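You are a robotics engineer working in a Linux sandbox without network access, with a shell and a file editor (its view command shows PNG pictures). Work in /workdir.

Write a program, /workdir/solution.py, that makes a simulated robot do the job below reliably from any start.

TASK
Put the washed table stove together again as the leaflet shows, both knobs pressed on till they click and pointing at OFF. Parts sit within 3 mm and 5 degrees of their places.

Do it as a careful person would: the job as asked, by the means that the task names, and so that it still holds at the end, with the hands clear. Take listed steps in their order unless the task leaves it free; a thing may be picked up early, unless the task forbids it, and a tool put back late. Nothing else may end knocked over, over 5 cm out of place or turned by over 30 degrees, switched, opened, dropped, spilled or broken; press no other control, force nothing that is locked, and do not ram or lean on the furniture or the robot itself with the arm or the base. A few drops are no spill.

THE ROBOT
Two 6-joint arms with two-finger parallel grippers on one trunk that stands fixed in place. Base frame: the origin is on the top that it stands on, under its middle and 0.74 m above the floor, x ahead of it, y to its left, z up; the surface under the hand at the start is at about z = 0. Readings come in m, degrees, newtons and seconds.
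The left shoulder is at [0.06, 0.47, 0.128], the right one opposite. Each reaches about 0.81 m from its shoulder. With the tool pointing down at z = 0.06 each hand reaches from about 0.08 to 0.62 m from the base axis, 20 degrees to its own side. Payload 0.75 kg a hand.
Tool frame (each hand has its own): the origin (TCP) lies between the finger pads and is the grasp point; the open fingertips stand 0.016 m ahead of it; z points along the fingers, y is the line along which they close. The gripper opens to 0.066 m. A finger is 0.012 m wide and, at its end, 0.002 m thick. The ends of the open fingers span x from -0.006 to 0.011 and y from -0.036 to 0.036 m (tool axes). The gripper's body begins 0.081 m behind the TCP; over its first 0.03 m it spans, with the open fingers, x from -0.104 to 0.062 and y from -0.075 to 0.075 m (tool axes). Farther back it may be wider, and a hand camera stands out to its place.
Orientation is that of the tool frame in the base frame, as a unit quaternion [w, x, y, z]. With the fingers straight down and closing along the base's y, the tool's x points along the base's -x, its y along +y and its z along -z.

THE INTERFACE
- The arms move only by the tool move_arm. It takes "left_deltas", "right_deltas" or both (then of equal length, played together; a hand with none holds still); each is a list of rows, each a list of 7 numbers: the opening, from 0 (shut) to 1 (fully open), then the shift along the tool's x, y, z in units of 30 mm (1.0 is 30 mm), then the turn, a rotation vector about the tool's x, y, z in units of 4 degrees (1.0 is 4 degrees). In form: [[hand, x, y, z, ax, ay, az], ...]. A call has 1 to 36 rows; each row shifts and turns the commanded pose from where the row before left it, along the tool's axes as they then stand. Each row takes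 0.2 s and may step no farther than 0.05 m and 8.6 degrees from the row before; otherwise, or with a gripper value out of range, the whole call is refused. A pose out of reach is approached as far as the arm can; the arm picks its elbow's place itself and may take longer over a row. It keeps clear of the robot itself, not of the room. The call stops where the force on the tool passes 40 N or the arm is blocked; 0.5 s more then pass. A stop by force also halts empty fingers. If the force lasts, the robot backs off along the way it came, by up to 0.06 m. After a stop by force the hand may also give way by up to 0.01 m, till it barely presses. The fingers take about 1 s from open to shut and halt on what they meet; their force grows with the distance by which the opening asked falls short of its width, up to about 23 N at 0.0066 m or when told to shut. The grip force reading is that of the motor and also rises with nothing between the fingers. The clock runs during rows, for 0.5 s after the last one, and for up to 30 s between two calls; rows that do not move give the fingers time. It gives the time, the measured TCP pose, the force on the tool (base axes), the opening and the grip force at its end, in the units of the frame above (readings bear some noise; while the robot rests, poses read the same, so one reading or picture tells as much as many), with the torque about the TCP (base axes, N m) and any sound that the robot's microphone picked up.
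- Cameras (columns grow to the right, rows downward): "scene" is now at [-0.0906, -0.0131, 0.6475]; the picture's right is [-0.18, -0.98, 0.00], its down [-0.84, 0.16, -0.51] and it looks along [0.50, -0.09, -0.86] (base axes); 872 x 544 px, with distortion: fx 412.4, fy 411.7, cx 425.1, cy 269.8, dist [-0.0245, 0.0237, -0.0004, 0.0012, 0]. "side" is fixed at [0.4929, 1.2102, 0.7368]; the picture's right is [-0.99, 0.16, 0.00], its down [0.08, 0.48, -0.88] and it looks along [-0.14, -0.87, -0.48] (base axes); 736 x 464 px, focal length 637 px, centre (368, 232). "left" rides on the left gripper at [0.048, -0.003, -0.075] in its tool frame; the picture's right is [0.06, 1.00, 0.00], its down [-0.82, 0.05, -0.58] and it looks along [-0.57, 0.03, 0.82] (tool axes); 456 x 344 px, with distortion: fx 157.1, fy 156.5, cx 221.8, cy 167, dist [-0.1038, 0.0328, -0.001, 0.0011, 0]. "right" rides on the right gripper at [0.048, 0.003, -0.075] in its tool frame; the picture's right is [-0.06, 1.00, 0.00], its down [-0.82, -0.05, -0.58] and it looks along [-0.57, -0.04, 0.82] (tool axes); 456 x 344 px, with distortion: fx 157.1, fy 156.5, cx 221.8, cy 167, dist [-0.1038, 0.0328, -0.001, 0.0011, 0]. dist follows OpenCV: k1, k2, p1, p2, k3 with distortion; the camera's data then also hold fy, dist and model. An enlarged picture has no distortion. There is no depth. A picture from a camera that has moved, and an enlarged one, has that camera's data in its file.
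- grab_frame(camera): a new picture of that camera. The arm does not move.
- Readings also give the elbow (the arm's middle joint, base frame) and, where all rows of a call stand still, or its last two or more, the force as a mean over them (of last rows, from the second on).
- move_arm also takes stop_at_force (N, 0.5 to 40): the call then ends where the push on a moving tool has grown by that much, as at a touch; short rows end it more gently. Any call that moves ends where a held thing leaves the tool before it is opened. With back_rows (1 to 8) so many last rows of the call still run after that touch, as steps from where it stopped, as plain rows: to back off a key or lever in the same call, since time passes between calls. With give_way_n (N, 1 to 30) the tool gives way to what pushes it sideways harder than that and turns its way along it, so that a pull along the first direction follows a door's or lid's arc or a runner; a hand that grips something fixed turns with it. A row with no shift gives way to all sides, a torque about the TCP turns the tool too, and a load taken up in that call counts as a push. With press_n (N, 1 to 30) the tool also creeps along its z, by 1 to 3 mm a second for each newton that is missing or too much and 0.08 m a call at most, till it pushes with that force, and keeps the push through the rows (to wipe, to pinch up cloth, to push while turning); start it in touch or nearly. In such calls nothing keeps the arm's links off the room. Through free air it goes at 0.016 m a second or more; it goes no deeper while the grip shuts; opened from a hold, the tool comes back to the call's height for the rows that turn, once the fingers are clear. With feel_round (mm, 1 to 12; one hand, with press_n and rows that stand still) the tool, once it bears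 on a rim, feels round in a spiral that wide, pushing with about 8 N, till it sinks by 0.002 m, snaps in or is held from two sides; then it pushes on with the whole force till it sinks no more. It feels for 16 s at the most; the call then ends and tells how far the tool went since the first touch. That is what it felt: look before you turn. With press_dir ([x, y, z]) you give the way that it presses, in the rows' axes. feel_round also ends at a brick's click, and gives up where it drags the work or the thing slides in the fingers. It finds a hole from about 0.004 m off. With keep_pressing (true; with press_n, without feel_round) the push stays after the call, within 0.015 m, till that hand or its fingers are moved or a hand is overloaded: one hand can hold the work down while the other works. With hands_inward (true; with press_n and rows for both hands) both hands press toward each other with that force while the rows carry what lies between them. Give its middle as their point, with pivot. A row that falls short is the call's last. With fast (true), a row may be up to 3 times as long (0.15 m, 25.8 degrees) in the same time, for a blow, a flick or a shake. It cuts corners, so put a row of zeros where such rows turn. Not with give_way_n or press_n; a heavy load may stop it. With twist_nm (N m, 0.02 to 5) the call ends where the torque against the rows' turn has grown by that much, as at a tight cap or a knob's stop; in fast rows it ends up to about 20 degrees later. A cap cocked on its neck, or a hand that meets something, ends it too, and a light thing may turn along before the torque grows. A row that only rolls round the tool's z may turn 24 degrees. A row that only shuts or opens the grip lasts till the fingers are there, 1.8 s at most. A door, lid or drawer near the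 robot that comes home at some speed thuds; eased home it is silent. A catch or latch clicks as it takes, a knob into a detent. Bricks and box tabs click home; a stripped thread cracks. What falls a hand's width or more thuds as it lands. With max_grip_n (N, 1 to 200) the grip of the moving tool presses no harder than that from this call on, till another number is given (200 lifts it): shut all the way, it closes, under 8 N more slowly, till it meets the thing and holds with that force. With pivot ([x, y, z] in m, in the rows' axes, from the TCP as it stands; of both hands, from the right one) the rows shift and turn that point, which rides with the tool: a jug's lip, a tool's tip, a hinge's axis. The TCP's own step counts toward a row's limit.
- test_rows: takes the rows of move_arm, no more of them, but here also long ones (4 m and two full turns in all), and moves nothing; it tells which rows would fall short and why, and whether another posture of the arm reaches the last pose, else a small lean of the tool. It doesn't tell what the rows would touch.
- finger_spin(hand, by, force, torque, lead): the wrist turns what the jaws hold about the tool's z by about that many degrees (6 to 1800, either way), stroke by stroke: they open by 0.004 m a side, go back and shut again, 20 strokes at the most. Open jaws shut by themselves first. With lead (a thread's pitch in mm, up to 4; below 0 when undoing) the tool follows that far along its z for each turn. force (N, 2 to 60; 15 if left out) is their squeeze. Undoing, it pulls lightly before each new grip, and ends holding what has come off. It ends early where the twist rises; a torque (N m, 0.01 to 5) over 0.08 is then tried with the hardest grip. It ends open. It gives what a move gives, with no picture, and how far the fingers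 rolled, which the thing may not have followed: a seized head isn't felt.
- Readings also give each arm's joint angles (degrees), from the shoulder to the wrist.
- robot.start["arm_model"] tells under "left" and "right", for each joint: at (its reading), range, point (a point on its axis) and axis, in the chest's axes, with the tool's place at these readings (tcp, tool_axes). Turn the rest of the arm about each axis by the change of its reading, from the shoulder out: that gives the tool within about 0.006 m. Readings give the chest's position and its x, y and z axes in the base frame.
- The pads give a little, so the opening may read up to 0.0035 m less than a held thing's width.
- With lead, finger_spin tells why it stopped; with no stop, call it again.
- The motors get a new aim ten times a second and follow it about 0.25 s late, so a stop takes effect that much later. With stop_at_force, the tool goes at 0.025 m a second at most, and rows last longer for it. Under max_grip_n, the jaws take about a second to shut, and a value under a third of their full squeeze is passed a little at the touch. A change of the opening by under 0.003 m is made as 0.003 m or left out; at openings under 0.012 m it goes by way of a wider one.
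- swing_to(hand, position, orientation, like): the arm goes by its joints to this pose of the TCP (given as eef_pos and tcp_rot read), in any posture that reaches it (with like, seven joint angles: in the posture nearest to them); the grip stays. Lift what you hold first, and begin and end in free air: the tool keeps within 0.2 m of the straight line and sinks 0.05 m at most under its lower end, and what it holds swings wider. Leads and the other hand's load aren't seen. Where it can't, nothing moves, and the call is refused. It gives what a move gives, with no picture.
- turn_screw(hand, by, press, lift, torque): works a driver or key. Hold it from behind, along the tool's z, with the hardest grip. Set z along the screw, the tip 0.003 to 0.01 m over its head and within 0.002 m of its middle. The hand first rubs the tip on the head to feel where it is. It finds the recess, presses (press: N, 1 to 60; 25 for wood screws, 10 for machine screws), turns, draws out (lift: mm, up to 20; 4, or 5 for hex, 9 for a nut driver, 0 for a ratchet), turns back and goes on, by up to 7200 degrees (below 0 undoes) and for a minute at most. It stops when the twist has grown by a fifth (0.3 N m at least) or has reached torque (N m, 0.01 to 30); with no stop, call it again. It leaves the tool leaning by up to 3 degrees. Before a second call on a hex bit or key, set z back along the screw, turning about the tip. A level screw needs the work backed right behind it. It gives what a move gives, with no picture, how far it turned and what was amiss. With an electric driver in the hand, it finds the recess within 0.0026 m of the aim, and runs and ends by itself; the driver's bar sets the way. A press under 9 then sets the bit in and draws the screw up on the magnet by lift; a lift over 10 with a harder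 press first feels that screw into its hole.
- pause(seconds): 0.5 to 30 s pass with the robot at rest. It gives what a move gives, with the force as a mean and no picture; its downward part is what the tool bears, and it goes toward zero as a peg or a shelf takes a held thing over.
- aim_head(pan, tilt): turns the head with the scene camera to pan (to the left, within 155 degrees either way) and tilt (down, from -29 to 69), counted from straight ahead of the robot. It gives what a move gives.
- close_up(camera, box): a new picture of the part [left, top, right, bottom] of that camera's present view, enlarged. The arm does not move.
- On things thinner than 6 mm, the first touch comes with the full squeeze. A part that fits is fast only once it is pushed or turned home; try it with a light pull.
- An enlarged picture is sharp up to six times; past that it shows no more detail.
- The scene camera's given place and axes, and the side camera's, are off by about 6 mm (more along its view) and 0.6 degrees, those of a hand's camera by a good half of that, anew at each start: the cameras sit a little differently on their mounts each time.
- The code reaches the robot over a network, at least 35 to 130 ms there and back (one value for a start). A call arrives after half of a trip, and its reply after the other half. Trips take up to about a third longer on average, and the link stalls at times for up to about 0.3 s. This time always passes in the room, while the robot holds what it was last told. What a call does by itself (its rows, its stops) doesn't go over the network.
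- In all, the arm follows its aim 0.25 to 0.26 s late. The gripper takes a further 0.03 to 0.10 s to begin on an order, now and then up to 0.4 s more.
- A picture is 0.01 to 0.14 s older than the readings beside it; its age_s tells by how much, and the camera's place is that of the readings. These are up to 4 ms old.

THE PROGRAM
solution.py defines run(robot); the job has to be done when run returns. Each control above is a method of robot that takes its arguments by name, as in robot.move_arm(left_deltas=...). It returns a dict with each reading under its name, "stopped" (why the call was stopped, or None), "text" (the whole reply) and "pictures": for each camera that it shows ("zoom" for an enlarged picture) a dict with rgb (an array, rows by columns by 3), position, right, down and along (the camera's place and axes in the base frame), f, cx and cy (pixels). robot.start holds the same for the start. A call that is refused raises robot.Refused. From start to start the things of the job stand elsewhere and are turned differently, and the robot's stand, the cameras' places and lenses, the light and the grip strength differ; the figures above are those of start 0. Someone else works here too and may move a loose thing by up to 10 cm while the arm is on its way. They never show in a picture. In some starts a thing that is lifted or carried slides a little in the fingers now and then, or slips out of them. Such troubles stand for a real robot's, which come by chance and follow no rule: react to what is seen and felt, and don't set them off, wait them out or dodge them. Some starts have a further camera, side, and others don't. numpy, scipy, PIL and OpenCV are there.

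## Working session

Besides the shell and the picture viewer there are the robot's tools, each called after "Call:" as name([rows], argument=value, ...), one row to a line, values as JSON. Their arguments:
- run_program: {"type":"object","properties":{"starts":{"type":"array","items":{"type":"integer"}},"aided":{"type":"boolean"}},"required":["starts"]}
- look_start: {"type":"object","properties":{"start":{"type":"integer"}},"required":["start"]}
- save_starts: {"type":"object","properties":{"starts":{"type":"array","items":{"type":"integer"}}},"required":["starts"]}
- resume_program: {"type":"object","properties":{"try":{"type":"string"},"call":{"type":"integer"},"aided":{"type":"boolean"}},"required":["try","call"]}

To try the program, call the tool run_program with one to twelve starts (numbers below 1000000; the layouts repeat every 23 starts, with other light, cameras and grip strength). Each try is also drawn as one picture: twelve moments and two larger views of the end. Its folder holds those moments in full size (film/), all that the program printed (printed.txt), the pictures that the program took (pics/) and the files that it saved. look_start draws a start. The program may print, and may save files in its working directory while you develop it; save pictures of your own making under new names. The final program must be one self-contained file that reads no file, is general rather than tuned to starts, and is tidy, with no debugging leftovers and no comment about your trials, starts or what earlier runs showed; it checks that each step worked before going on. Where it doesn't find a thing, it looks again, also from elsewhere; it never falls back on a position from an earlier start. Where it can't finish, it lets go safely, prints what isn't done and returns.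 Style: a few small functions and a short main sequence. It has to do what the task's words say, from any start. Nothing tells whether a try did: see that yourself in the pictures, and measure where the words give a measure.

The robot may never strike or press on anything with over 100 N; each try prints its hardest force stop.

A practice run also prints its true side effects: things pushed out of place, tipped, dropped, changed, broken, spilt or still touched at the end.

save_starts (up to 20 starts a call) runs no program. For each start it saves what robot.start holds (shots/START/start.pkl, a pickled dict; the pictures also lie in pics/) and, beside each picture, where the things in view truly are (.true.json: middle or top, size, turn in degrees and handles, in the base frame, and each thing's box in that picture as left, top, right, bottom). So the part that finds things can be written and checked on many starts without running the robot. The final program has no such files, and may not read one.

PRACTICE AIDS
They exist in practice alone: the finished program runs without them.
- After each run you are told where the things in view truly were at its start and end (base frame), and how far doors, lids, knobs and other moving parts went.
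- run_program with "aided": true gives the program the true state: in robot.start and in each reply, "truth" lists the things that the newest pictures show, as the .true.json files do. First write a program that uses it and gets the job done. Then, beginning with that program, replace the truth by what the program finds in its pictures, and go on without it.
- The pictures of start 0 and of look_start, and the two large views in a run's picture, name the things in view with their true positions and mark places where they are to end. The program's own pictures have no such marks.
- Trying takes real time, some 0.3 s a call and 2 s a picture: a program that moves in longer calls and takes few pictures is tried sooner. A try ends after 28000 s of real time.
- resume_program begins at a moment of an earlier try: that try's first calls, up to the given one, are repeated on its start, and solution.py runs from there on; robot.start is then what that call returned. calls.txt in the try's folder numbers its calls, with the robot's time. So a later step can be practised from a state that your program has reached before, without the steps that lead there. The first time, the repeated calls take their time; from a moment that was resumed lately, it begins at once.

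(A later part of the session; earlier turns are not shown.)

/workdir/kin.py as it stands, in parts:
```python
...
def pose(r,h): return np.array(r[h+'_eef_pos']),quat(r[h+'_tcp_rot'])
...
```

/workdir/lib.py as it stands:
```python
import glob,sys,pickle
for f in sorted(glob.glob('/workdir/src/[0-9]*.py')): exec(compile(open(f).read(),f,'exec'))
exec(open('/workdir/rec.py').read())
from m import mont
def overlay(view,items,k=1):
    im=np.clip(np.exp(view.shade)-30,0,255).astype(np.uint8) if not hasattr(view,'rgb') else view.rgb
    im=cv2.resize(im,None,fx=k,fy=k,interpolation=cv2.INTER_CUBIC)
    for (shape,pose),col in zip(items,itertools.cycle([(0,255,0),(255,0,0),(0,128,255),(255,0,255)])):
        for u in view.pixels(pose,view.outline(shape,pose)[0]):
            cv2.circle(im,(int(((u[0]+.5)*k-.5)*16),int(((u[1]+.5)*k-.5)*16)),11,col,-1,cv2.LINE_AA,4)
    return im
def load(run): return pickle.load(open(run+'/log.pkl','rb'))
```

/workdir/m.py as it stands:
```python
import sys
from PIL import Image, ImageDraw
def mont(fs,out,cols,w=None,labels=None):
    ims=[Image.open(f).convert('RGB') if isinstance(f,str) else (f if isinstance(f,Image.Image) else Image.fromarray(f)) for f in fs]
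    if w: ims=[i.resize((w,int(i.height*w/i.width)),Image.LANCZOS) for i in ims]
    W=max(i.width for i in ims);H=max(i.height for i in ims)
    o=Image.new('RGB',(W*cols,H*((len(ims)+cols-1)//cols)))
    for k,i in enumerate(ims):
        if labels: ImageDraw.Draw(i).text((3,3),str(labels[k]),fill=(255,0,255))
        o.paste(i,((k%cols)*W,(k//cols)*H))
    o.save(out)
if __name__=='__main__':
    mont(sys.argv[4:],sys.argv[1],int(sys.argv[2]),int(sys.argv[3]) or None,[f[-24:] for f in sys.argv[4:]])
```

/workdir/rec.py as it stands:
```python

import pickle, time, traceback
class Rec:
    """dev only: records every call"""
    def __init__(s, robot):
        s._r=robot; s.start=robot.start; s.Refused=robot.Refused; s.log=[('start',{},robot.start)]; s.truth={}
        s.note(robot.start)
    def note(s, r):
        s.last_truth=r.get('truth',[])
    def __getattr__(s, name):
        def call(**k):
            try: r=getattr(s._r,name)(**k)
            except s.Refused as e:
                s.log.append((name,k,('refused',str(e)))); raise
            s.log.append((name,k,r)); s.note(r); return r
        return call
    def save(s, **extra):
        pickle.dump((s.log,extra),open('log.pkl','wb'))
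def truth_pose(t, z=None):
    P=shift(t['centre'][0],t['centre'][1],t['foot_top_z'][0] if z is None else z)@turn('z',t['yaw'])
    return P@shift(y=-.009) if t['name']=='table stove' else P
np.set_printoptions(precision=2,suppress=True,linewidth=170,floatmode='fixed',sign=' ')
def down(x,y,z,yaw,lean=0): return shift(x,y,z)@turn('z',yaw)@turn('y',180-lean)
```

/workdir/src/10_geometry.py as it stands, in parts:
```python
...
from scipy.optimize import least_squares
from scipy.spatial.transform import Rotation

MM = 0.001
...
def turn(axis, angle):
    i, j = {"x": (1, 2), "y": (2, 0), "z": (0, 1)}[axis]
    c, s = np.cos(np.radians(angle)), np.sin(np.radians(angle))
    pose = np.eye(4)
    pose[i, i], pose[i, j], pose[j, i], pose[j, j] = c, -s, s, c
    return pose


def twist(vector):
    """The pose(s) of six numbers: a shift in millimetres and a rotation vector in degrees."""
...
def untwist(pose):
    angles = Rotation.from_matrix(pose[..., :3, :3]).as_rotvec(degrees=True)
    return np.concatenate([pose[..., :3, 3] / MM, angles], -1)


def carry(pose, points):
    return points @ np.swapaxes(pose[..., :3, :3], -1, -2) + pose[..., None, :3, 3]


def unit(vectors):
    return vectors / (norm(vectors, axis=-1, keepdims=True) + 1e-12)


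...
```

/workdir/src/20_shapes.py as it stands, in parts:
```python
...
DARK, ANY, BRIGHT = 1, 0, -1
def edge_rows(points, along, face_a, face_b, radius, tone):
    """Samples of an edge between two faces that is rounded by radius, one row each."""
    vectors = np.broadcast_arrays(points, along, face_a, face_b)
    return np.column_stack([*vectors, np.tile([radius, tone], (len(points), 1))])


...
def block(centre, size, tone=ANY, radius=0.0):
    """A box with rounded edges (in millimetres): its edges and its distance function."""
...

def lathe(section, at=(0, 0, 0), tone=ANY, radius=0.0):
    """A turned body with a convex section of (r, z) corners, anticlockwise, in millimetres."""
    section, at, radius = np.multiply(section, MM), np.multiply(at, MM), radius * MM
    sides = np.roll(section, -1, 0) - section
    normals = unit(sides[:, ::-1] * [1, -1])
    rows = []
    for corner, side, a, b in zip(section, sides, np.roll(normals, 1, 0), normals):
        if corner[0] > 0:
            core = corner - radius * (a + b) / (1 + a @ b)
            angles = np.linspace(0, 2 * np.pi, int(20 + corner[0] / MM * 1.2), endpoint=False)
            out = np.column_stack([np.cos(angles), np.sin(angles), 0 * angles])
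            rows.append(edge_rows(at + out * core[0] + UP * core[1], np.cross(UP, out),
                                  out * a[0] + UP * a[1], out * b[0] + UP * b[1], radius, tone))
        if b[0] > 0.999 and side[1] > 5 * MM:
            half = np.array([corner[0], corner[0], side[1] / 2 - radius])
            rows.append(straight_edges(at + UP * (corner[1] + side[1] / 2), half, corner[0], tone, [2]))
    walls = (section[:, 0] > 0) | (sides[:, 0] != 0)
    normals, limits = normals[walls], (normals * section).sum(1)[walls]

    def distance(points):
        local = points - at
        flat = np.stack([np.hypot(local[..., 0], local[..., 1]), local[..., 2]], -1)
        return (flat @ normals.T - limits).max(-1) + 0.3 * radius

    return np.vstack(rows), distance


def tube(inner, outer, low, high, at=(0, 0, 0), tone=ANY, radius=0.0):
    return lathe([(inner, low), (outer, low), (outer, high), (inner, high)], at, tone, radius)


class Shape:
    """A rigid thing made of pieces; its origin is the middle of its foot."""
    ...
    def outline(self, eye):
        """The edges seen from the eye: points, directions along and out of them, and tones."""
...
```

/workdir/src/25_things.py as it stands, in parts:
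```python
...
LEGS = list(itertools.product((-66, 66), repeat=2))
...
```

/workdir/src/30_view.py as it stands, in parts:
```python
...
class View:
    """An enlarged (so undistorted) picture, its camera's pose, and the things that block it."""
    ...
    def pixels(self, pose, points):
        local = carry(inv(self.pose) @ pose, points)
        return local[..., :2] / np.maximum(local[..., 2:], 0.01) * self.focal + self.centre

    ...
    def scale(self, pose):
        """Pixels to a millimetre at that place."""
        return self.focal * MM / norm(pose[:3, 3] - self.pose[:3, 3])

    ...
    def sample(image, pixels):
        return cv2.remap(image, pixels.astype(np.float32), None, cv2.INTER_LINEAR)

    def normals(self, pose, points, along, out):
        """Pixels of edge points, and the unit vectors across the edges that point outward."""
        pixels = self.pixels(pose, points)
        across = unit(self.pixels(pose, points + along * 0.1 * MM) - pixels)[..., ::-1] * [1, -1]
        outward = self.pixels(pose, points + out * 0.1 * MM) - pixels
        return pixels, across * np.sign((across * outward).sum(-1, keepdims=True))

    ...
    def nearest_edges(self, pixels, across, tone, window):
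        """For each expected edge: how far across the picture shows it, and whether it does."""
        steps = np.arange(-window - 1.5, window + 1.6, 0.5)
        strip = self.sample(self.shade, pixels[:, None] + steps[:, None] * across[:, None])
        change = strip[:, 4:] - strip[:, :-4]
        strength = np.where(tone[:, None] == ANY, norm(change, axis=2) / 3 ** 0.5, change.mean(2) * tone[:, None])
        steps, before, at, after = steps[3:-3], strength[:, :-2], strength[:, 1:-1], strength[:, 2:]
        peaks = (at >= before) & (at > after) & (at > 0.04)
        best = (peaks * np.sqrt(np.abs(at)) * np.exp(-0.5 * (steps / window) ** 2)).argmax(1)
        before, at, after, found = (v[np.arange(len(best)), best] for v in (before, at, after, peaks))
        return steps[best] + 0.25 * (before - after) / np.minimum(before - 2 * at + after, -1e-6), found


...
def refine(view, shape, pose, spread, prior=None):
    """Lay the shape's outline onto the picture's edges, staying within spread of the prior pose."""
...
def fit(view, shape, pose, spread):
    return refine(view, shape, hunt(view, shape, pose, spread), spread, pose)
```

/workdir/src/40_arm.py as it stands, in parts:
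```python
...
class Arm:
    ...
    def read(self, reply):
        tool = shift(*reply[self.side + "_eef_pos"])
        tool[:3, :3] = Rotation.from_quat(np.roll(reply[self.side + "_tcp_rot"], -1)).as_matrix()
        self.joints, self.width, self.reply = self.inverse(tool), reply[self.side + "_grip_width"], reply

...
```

View /workdir/v/a.png

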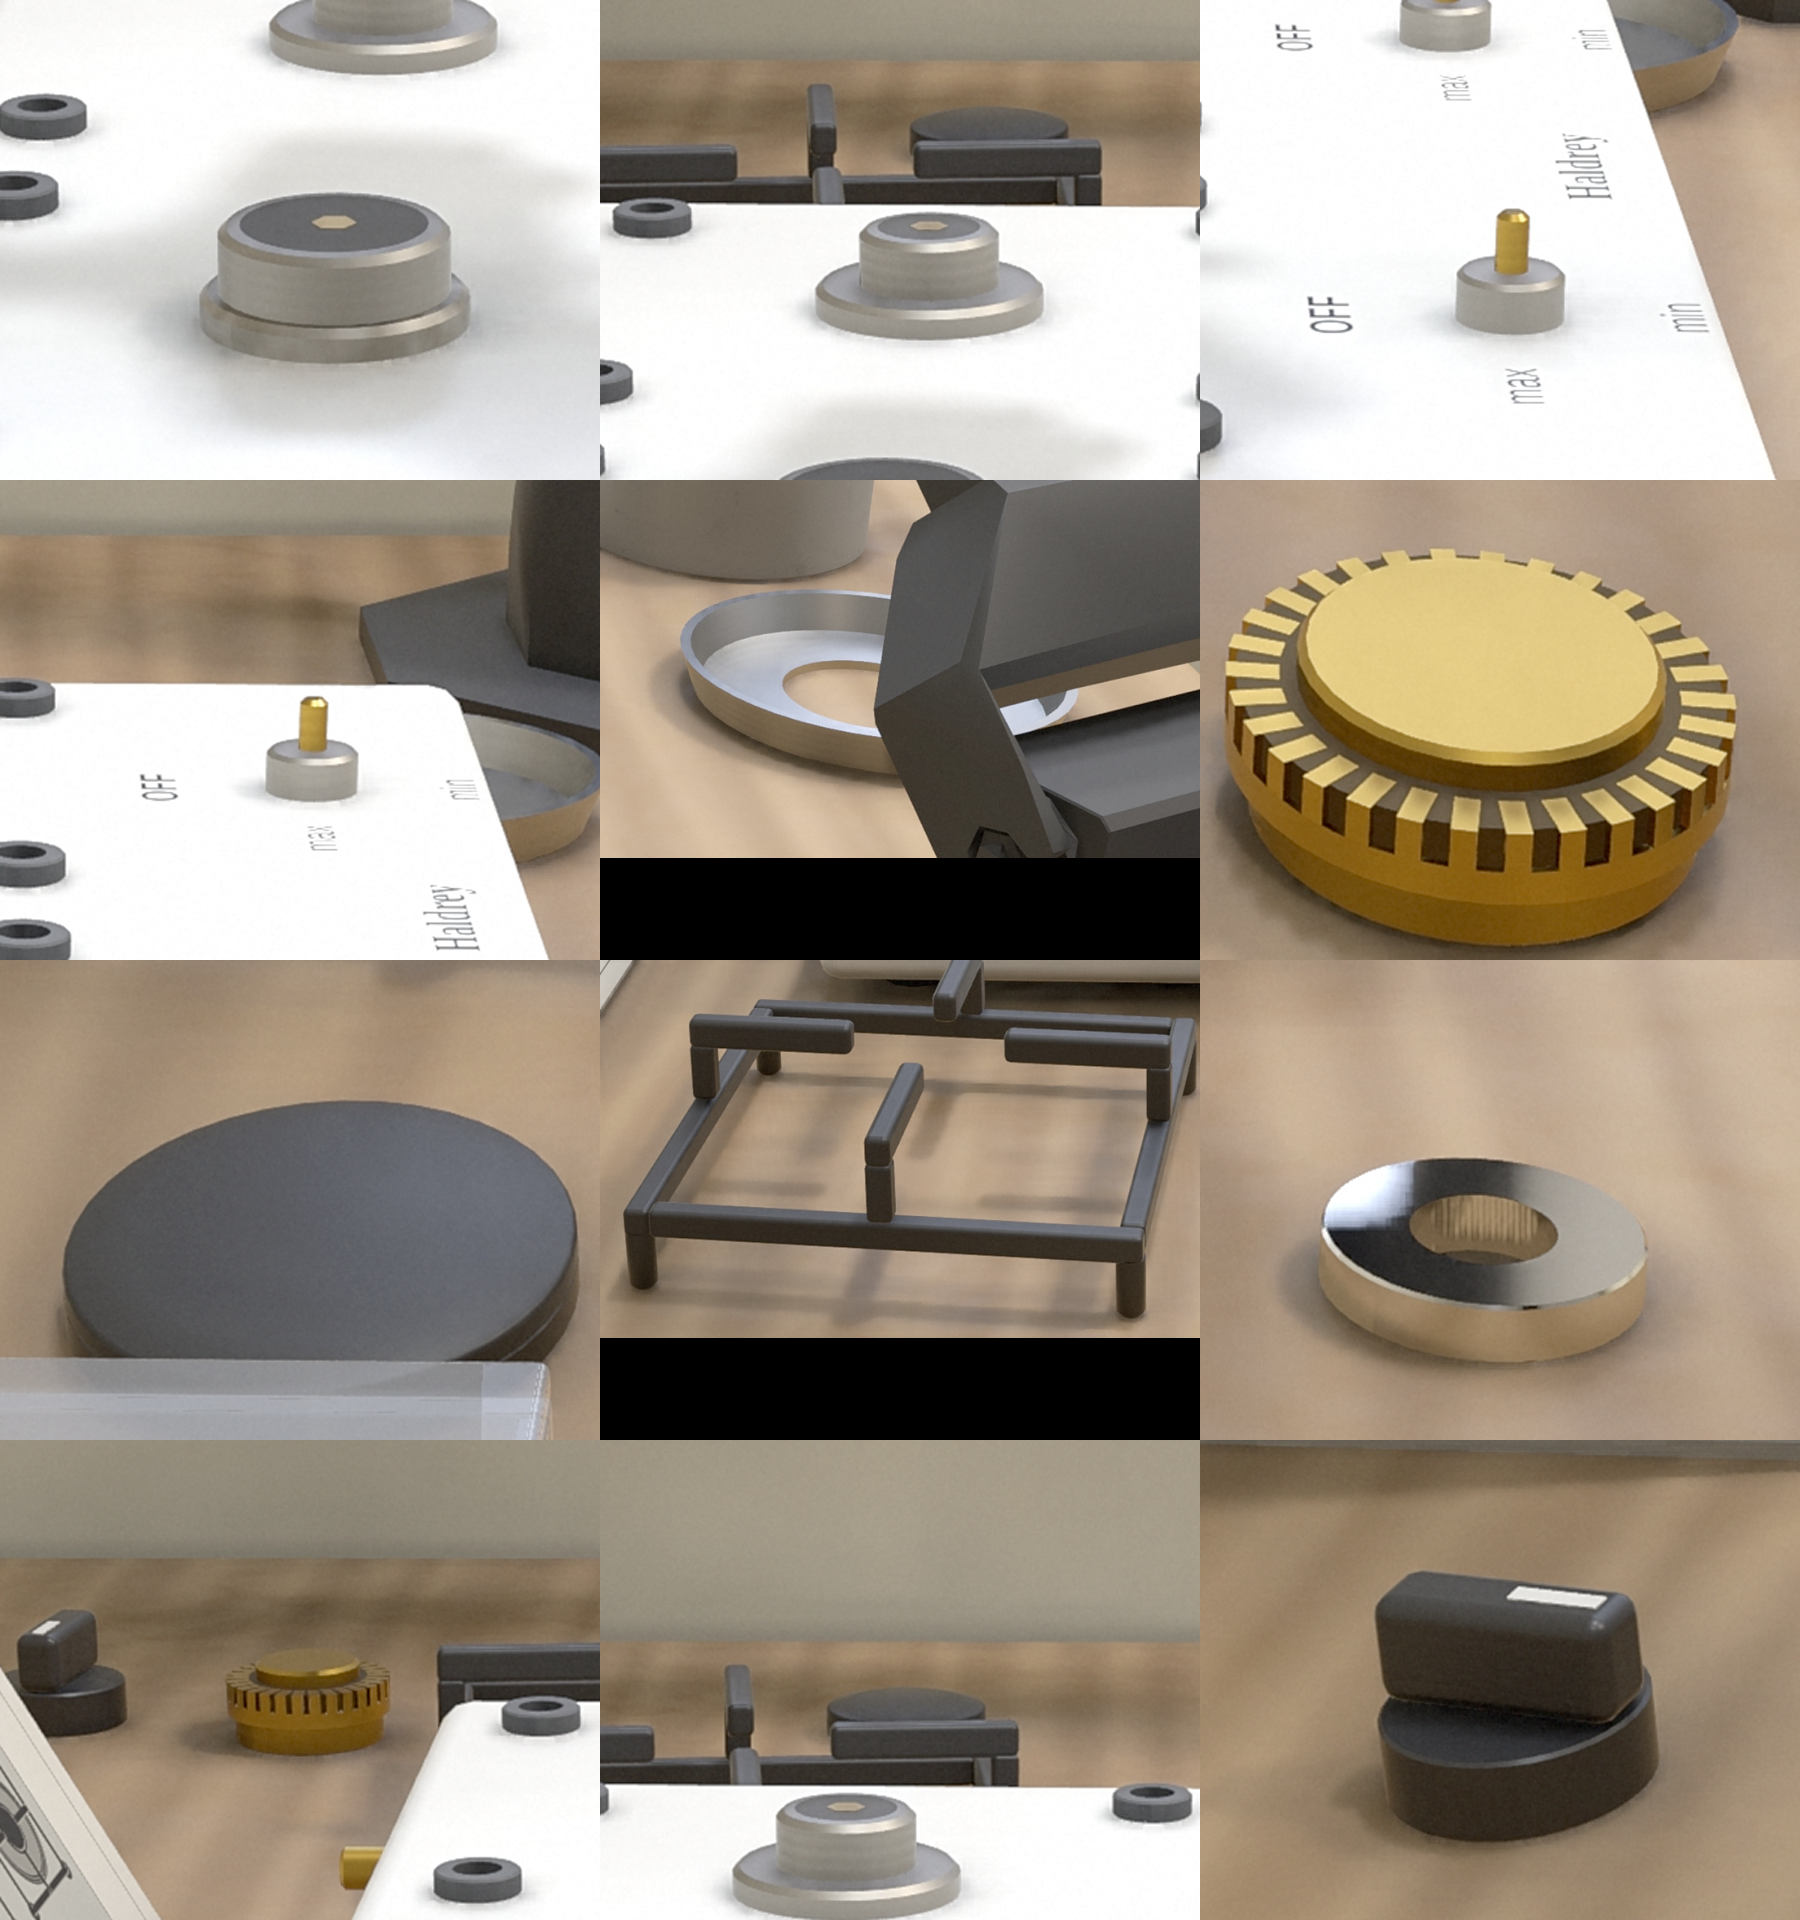

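```bash
cd /workdir; cat > ba.py <<'E'
from lib import *
def getviews(name):
    out=[]
    for run,sp in(('runs/008_start2',[12,12,8,.5,.5,3]),('runs/006_start17',[3,3,2,.7,.7,3])):
        for v in load(run)[1]['views']:
            if v['name']==name:
                w=View(v['pic'],v['pose']);w.rgb=v['pic']['rgb'];w.obj=v['obj'];w.sp=sp;w.side='tool' not in v;out.append(w)
    return out
def ba(fn,g,free,views,its=6,prior=1.5):
    g=dict(g);g0=dict(g)
    for w in views:
        w.P=fit(w,fn(**g),w.obj,w.sp).pose
    for it in range(its):
        A=np.eye(len(free))/prior**2;B=np.array([g[k]-g0[k] for k in free])/prior**2;sh=fn(**g)
        alt=[fn(**{**g,k:g[k]+.002}) for k in free];sh_=[]
        for w in views:
            m=refine(w,sh,w.P,w.sp,w.obj);w.P=m.pose;sh_.append(round(m.share,2))
            eye=carry(inv(w.P),w.pose[None,:3,3])[0]
            E=w.outline(sh,w.P);u,n=w.normals(w.P,*E[:3]);gap,ok=w.nearest_edges(u,n,E[3],max(3,(1.2 if it<3 else .6)*w.scale(w.P)))
            wt=np.sqrt(ok/(1+(gap/(2 if it<3 else 1))**2))
            from scipy.spatial import cKDTree
            Jg=[]
            for s in alt:
                p=s.outline(eye)[0];d,i=cKDTree(p).query(E[0]);Jg.append(((w.pixels(w.P,p[i])-u)*n).sum(1)/.002*(d<2e-5))
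            Jg=np.array(Jg).T*wt[:,None]
            Jp=(((w.pixels(w.P@twist(np.eye(6)*.01),E[0])-u)*n).sum(2).T/.01)*wt[:,None]
            H=inv(Jp.T@Jp+np.diag(np.array(w.sp,float)**-2));r=-gap*wt;pv=untwist(inv(w.obj)@w.P)/np.array(w.sp,float)**2
            A+=Jg.T@Jg-Jg.T@Jp@H@Jp.T@Jg;B+=Jg.T@r-Jg.T@Jp@H@(Jp.T@r+pv)
        d=-np.linalg.solve(A,B)
        for k,x in zip(free,d): g[k]+=x
    print(sh_,{k:(round(float(g[k]),2),round(float(s),2)) for k,s in zip(free,np.sqrt(np.diag(inv(A))))})
    for w in views: print('   ',untwist(inv(w.obj)@w.P))
    return g
def crop(w,sh,size=600):
    u=w.pixels(w.P,w.outline(sh,w.P)[0]);c=(u.min(0)+u.max(0))/2;h=np.ptp(u,axis=0).max()*.56;k=size/2/h
    rgb=w.rgb;w.rgb=(np.clip(rgb/255,0,1)**.7*255).astype(np.uint8);im=overlay(w,[(sh,w.P)],k);w.rgb=rgb
    return cv2.getRectSubPix(im,(size,size),tuple(c*k))
def dish(ri=26,t=3,rf=48.5,rb=51,rr=53): return Shape(tube(ri,rf,0,t),lathe([(rf,t),(rf,0.01),(rb,0),(56,14),(rr,14)]))
def crown(R=28,rs=25.5,z1=8,z2=17,rb=20,c=1.2): return Shape(tube(0,rs,0,z1),tube(0,R,z1,z2),lathe([(0,z2),(rb,z2),(rb,22-c),(rb-c,22),(0,22)]))
def cap(R=30,z=7): return Shape(lathe([(0,0),(R,0),(R,z),(R*.5,z+(10-z)*.75),(0,10)],tone=DARK,radius=1))
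def bezel(R=23,ri=11,z=6,h=9): return Shape(lathe([(ri,0),(R,0),(R,z),(ri,h)]))
def knob(R=17.5,z=13,L=36,W=11,h=28,rr=3,m0=3,m1=16,mw=4): return Shape(tube(0,R,0,z,tone=DARK,radius=.5),block((0,0,(z+h)/2),(W,L,h-z),DARK,rr),block((0,(m0+m1)/2,h),(mw,m1-m0,.3),BRIGHT))
def stand(b=7,z0=16,z1=24,pr=24,pz=41,pw=7,h=49,rl=3.8,o=66):
    P=[tube(0,rl,0,z0,(x,y,0),DARK,1) for x,y in LEGS]
    for c,s in((1,0),(0,1),(-1,0),(0,-1)):
        def sw(a,b,z): return (a,b,z) if c else (b,a,z)
        P+=[block((c*o,s*o,(z0+z1)/2),sw(b,2*o+b,z1-z0),DARK,1),block((c*o,s*o,(z1+pz)/2),(pw,pw,pz-z1),DARK,1),block((c*(pr+o+b/2)/2,s*(pr+o+b/2)/2,(pz+h)/2),sw(o+b/2-pr,pw,h-pz),DARK,1)]
    return Shape(*P)
if __name__=='__main__':
    ims=[]
    for name,fn,g,free in[('drip dish',dish,dict(ri=26,t=3,rf=48.5,rb=51,rr=53),None),('large burner crown',crown,dict(R=28,rs=25.5,z1=8,z2=17,rb=20,c=1.2),['rs','z1','z2','rb','c']),
      ('small burner crown',crown,dict(R=21,rs=19,z1=8,z2=17,rb=13,c=1.2),['rs','z1','z2','rb']),('large flame cap',cap,dict(R=30,z=7),['z']),('knob bezel',bezel,dict(R=23,ri=11,z=6,h=8.7),['ri','z','h']),
      ('stove knob',knob,dict(R=17.5,z=13,L=36,W=11,h=28,rr=3,m0=3,m1=16,mw=4),['z','L','W','h','rr','m0','m1','mw']),('pan stand',stand,dict(b=7.2,z0=16,z1=24,pr=24,pz=41,pw=7,h=49,rl=3.8),None)]:
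        if len(sys.argv)>1 and not any(a in name for a in sys.argv[1:]): continue
        V=getviews(name)
        if name=='stove knob':
            for w in V: w.obj=w.obj@turn('z',-90)
        print(name);g=ba(fn,g,free or list(g),V);ims+=[crop(w,fn(**g),450) for w in V[:3]]
    mont(ims,'v/a.png',4)
E
python3 ba.py
```

```text
drip dish
[0.52, 0.92, 0.95, 0.91, 0.96] {'ri': (25.13, 0.04), 't': (3.0, 0.05), 'rf': (48.83, 0.03), 'rb': (49.46, 0.13), 'rr': (52.54, 0.04)}
    [ 2.05 -1.11  1.09 -0.22  0.10 -0.00]
    [-1.06  3.08  1.33 -1.07  0.01 -0.00]
    [-1.39  2.27  0.98 -0.22 -0.10 -0.00]
    [ 0.25  2.37  0.48 -0.55 -0.35  0.00]
    [ 0.35  1.47 -0.32 -0.27 -0.19 -0.00]
large burner crown
[0.81, 0.61, 0.71] {'rs': (24.46, 0.08), 'z1': (8.88, 0.07), 'z2': (17.75, 0.05), 'rb': (20.24, 0.03), 'c': (0.93, 0.03)}
    [  7.46 -14.17  11.25   0.37  -0.04   0.93]
    [ 0.29  2.56  4.98  0.27  0.23 -0.26]
    [-0.11  5.09  4.71 -0.03  0.40  2.39]
small burner crown
[0.75, 0.83] {'rs': (18.12, 0.25), 'z1': (8.08, 0.14), 'z2': (17.16, 0.1), 'rb': (13.49, 0.03)}
    [-0.68  4.13  0.61  0.19 -0.18  0.08]
    [ 1.27  2.56  6.69  0.47  0.42  1.03]
large flame cap
[0.68, 0.95, 0.9] {'z': (8.26, 0.33)}
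    [-0.93  3.58 -1.53  0.00 -0.16  0.39]
    [ 0.22 -1.87  0.07  0.25 -0.10 -0.18]
    [ 0.32 -0.94  0.06  0.35  0.10 -0.30]
knob bezel
[0.85, 0.71, 0.86] {'ri': (10.55, 0.03), 'z': (8.01, 0.08), 'h': (8.55, 0.09)}
    [ 2.99  2.20 -0.09 -0.22 -0.21 -0.15]
    [-4.34 -0.29 -3.17 -0.12  0.09 -1.01]
    [-3.13 -0.45 -0.11  0.21  0.05 -1.65]
stove knob
[0.38, 0.37, 0.33] {'z': (13.4, 0.24), 'L': (34.67, 0.24), 'W': (10.92, 0.56), 'h': (28.53, 0.28), 'rr': (2.28, 0.45), 'm0': (2.94, 0.15), 'm1': (16.0, 1.5), 'mw': (3.65, 0.86)}
    [-5.35  8.23  5.49  0.06  0.27 -1.42]
    [ 3.63 -1.65  1.68 -0.70  0.03  3.13]
    [ 3.78 -1.14 -0.89 -0.18 -0.24  0.89]
pan stand
[0.61, 0.91, 0.79] {'b': (6.44, 0.05), 'z0': (15.65, 0.08), 'z1': (23.32, 0.08), 'pr': (22.48, 0.08), 'pz': (41.13, 0.09), 'pw': (6.73, 0.05), 'h': (47.54, 0.09), 'rl': (3.72, 0.04)}
    [ 1.66  1.33 -1.41  0.13  1.24  0.12]
    [-3.13  2.11  0.16 -0.37  0.29 -0.57]
    [-2.97  1.56  0.42 -0.37  0.11 -0.59]
```

View /workdir/v/a.png

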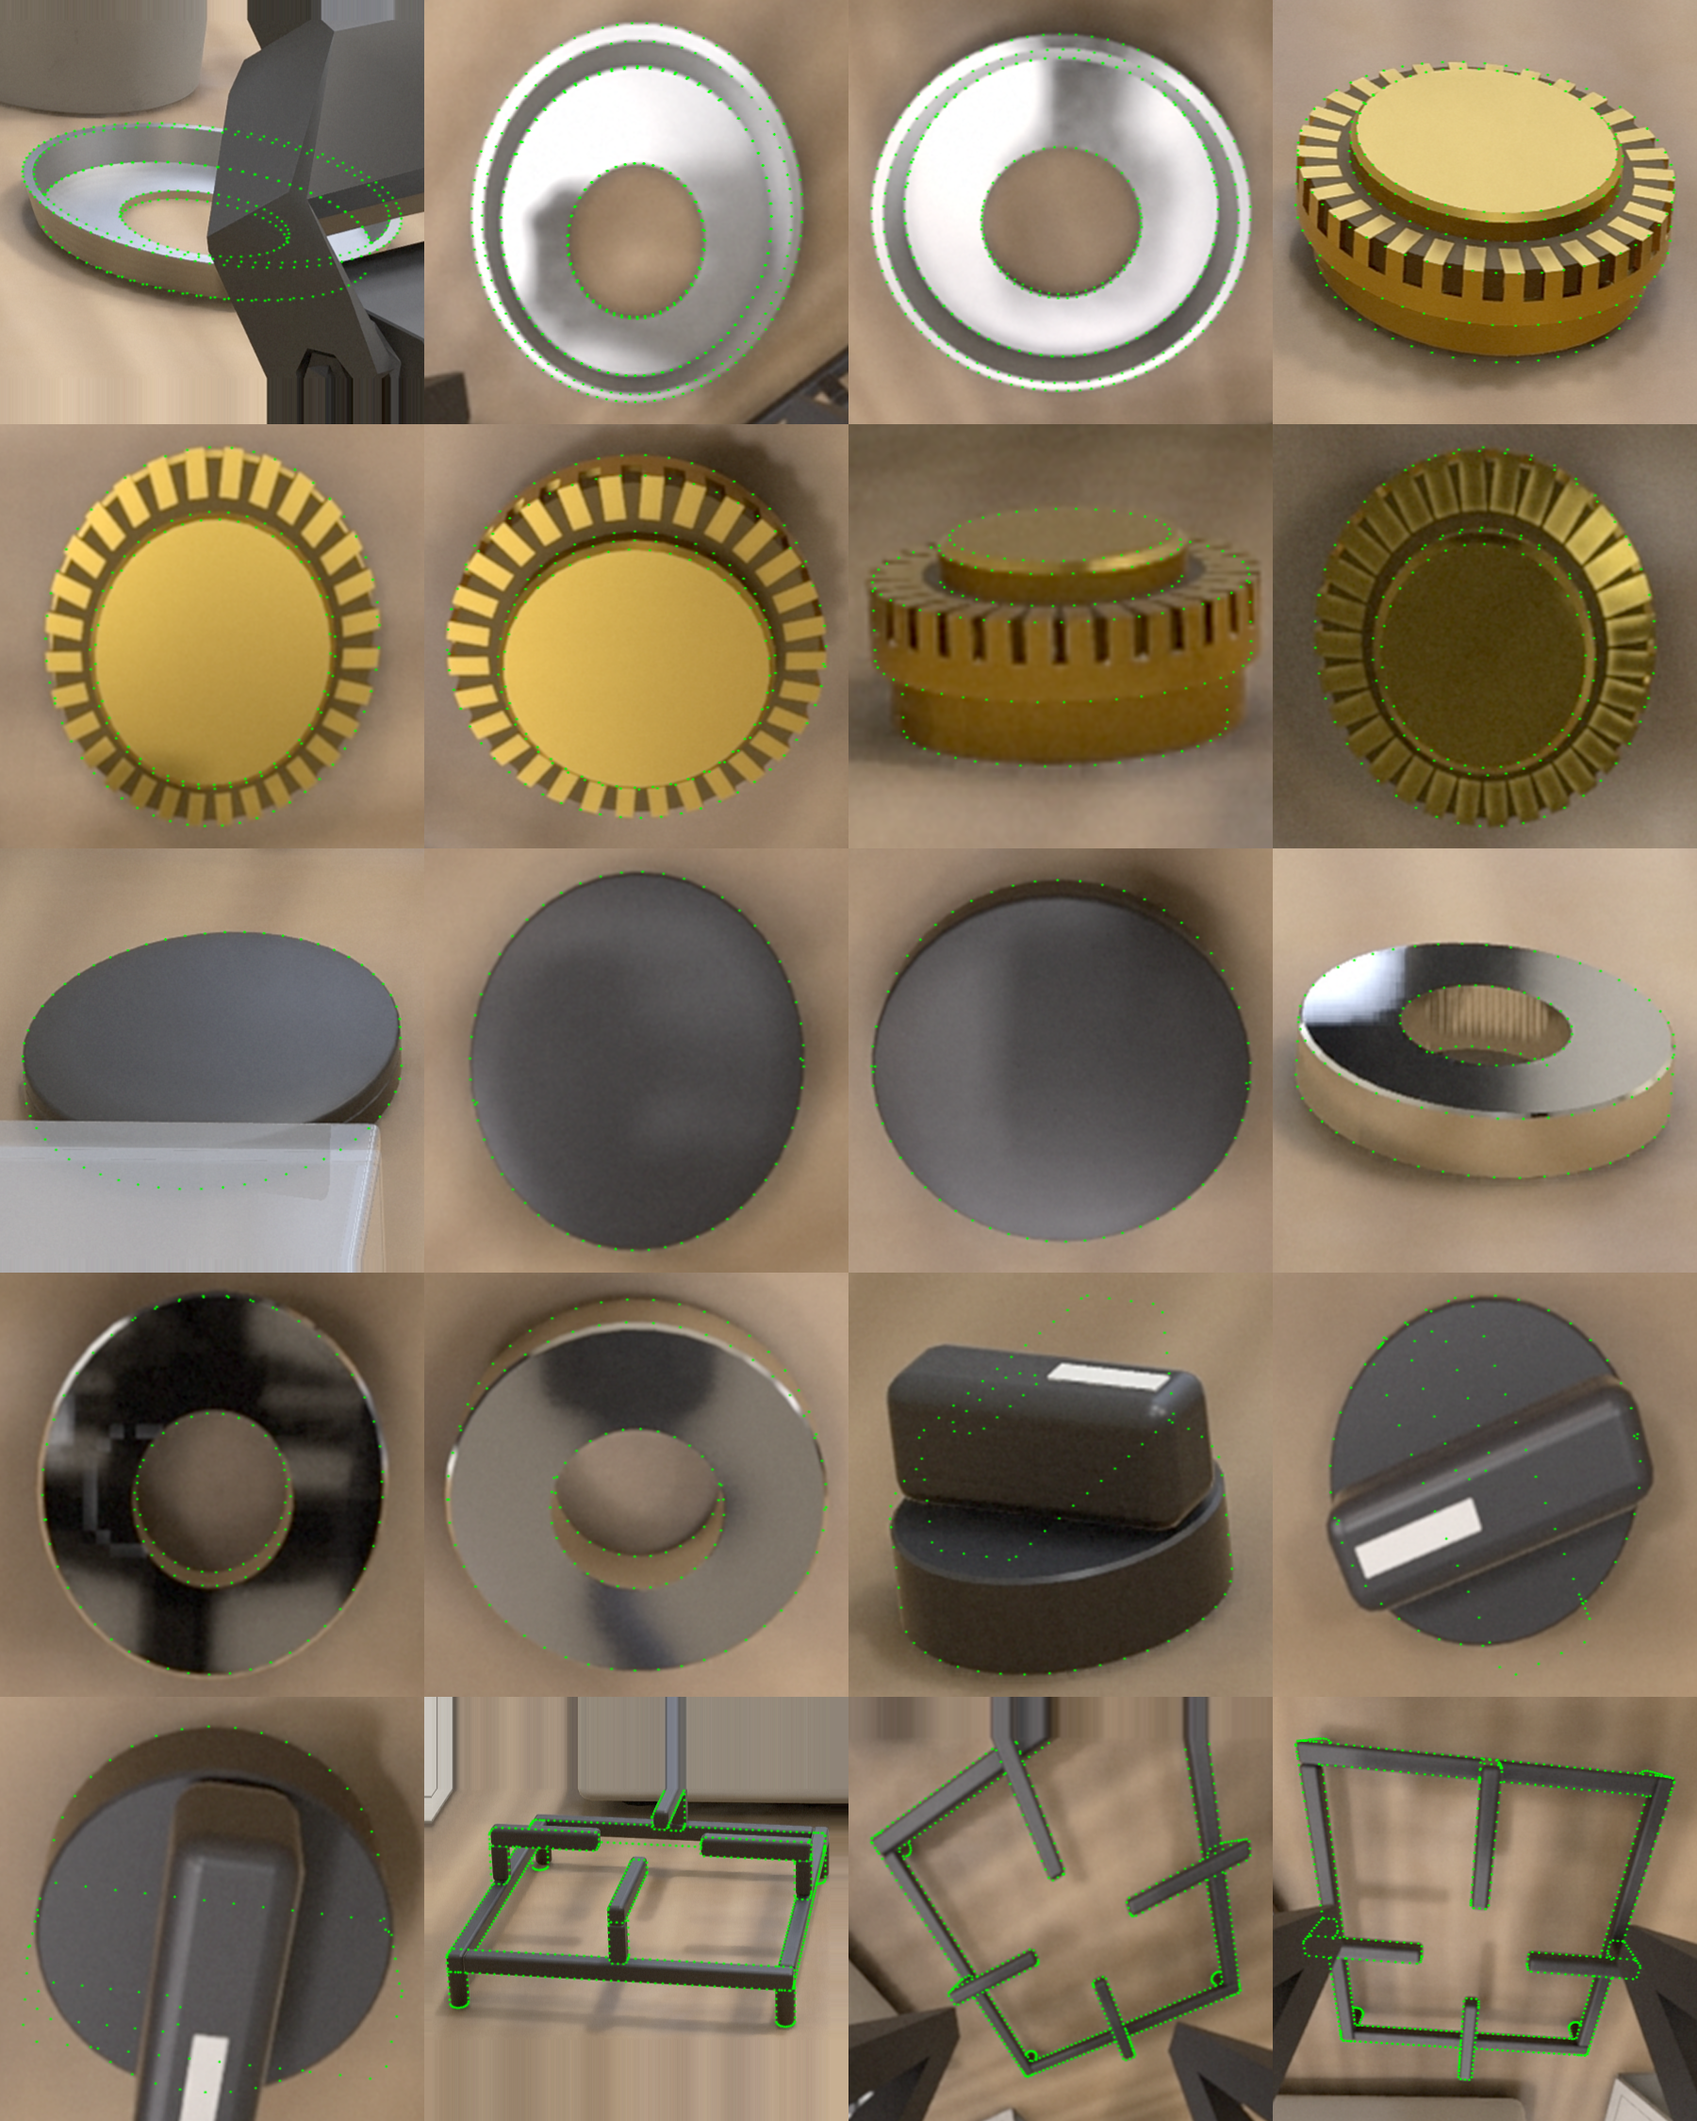

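```bash
cd /workdir; python3 - <<'E'
import re
s=open('src/30_view.py').read()
s=s.replace("""        strip = self.sample(self.shade, pixels[:, None] + steps[:, None] * across[:, None])
        change = strip[:, 4:] - strip[:, :-4]
""","""        strip = self.sample(self.colour, pixels[:, None] + steps[:, None] * across[:, None])
        change = (strip[:, 4:] - strip[:, :-4]) / (strip.mean(1, keepdims=True) + 30)
""")
open('src/30_view.py','w').write(s)
s=open('src/10_geometry.py').read()
s=s.replace("from scipy.spatial.transform","from scipy.spatial import ConvexHull\nfrom scipy.spatial.transform")
open('src/10_geometry.py','w').write(s)
s=open('src/20_shapes.py').read()
s=s.replace('''def lathe(''','''def hull(corners, tone=ANY):
    """The convex body with these corners (in millimetres)."""
    solid, rows = ConvexHull(np.multiply(corners, MM)), []
    normals, limits = solid.equations[:, :3], solid.equations[:, 3]
    for (face, corner), other in np.ndenumerate(solid.neighbors):
        if face < other and normals[face] @ normals[other] < 0.999:
            a, b = solid.points[np.delete(solid.simplices[face], corner)]
            points = np.linspace(a, b, int(norm(b - a) / (2 * MM)) + 3)[1:-1]
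            rows.append(edge_rows(points, unit(b - a), normals[face], normals[other], 0, tone))
    return np.vstack(rows), lambda points: (points @ normals.T + limits).max(-1)


def lathe(''')
open('src/20_shapes.py','w').write(s)
s=open('ba.py').read()
s=s.replace("w.obj=w.obj@turn('z',-90)","pass").replace("['rs','z1','z2','rb','c']","['R','rs','z1','z2','rb','c']").replace("['rs','z1','z2','rb'])","['R','rs','z1','z2','rb'])")
s=s.replace("def crown(R=28,rs=25.5,z1=8,z2=17,rb=20,c=1.2)","def crown(R=28,rs=25.5,z1=8,z2=17,rb=20,c=1.2)")
open('ba.py','w').write(s)
E
python3 ba.py crown knob stand | grep -v '^  '
```

```text
large burner crown
[0.8, 0.6, 0.76] {'R': (29.07, 0.15), 'rs': (26.46, 0.23), 'z1': (8.41, 0.09), 'z2': (17.56, 0.05), 'rb': (20.99, 0.1), 'c': (0.98, 0.03)}
small burner crown
[0.84, 0.83] {'R': (22.05, 0.12), 'rs': (19.52, 0.23), 'z1': (8.04, 0.13), 'z2': (17.25, 0.1), 'rb': (14.1, 0.08)}
knob bezel
[0.88, 0.73, 0.89] {'ri': (10.56, 0.03), 'z': (8.0, 0.08), 'h': (8.51, 0.09)}
stove knob
[0.6, 0.75, 0.8] {'z': (11.24, 0.15), 'L': (33.92, 0.15), 'W': (10.98, 0.09), 'h': (26.12, 0.14), 'rr': (2.49, 0.22), 'm0': (2.35, 0.21), 'm1': (15.83, 0.14), 'mw': (3.18, 0.08)}
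pan stand
[0.6, 0.92, 0.8] {'b': (6.61, 0.05), 'z0': (15.71, 0.08), 'z1': (23.38, 0.08), 'pr': (22.37, 0.07), 'pz': (40.89, 0.09), 'pw': (6.79, 0.05), 'h': (47.38, 0.09), 'rl': (3.79, 0.04)}
```

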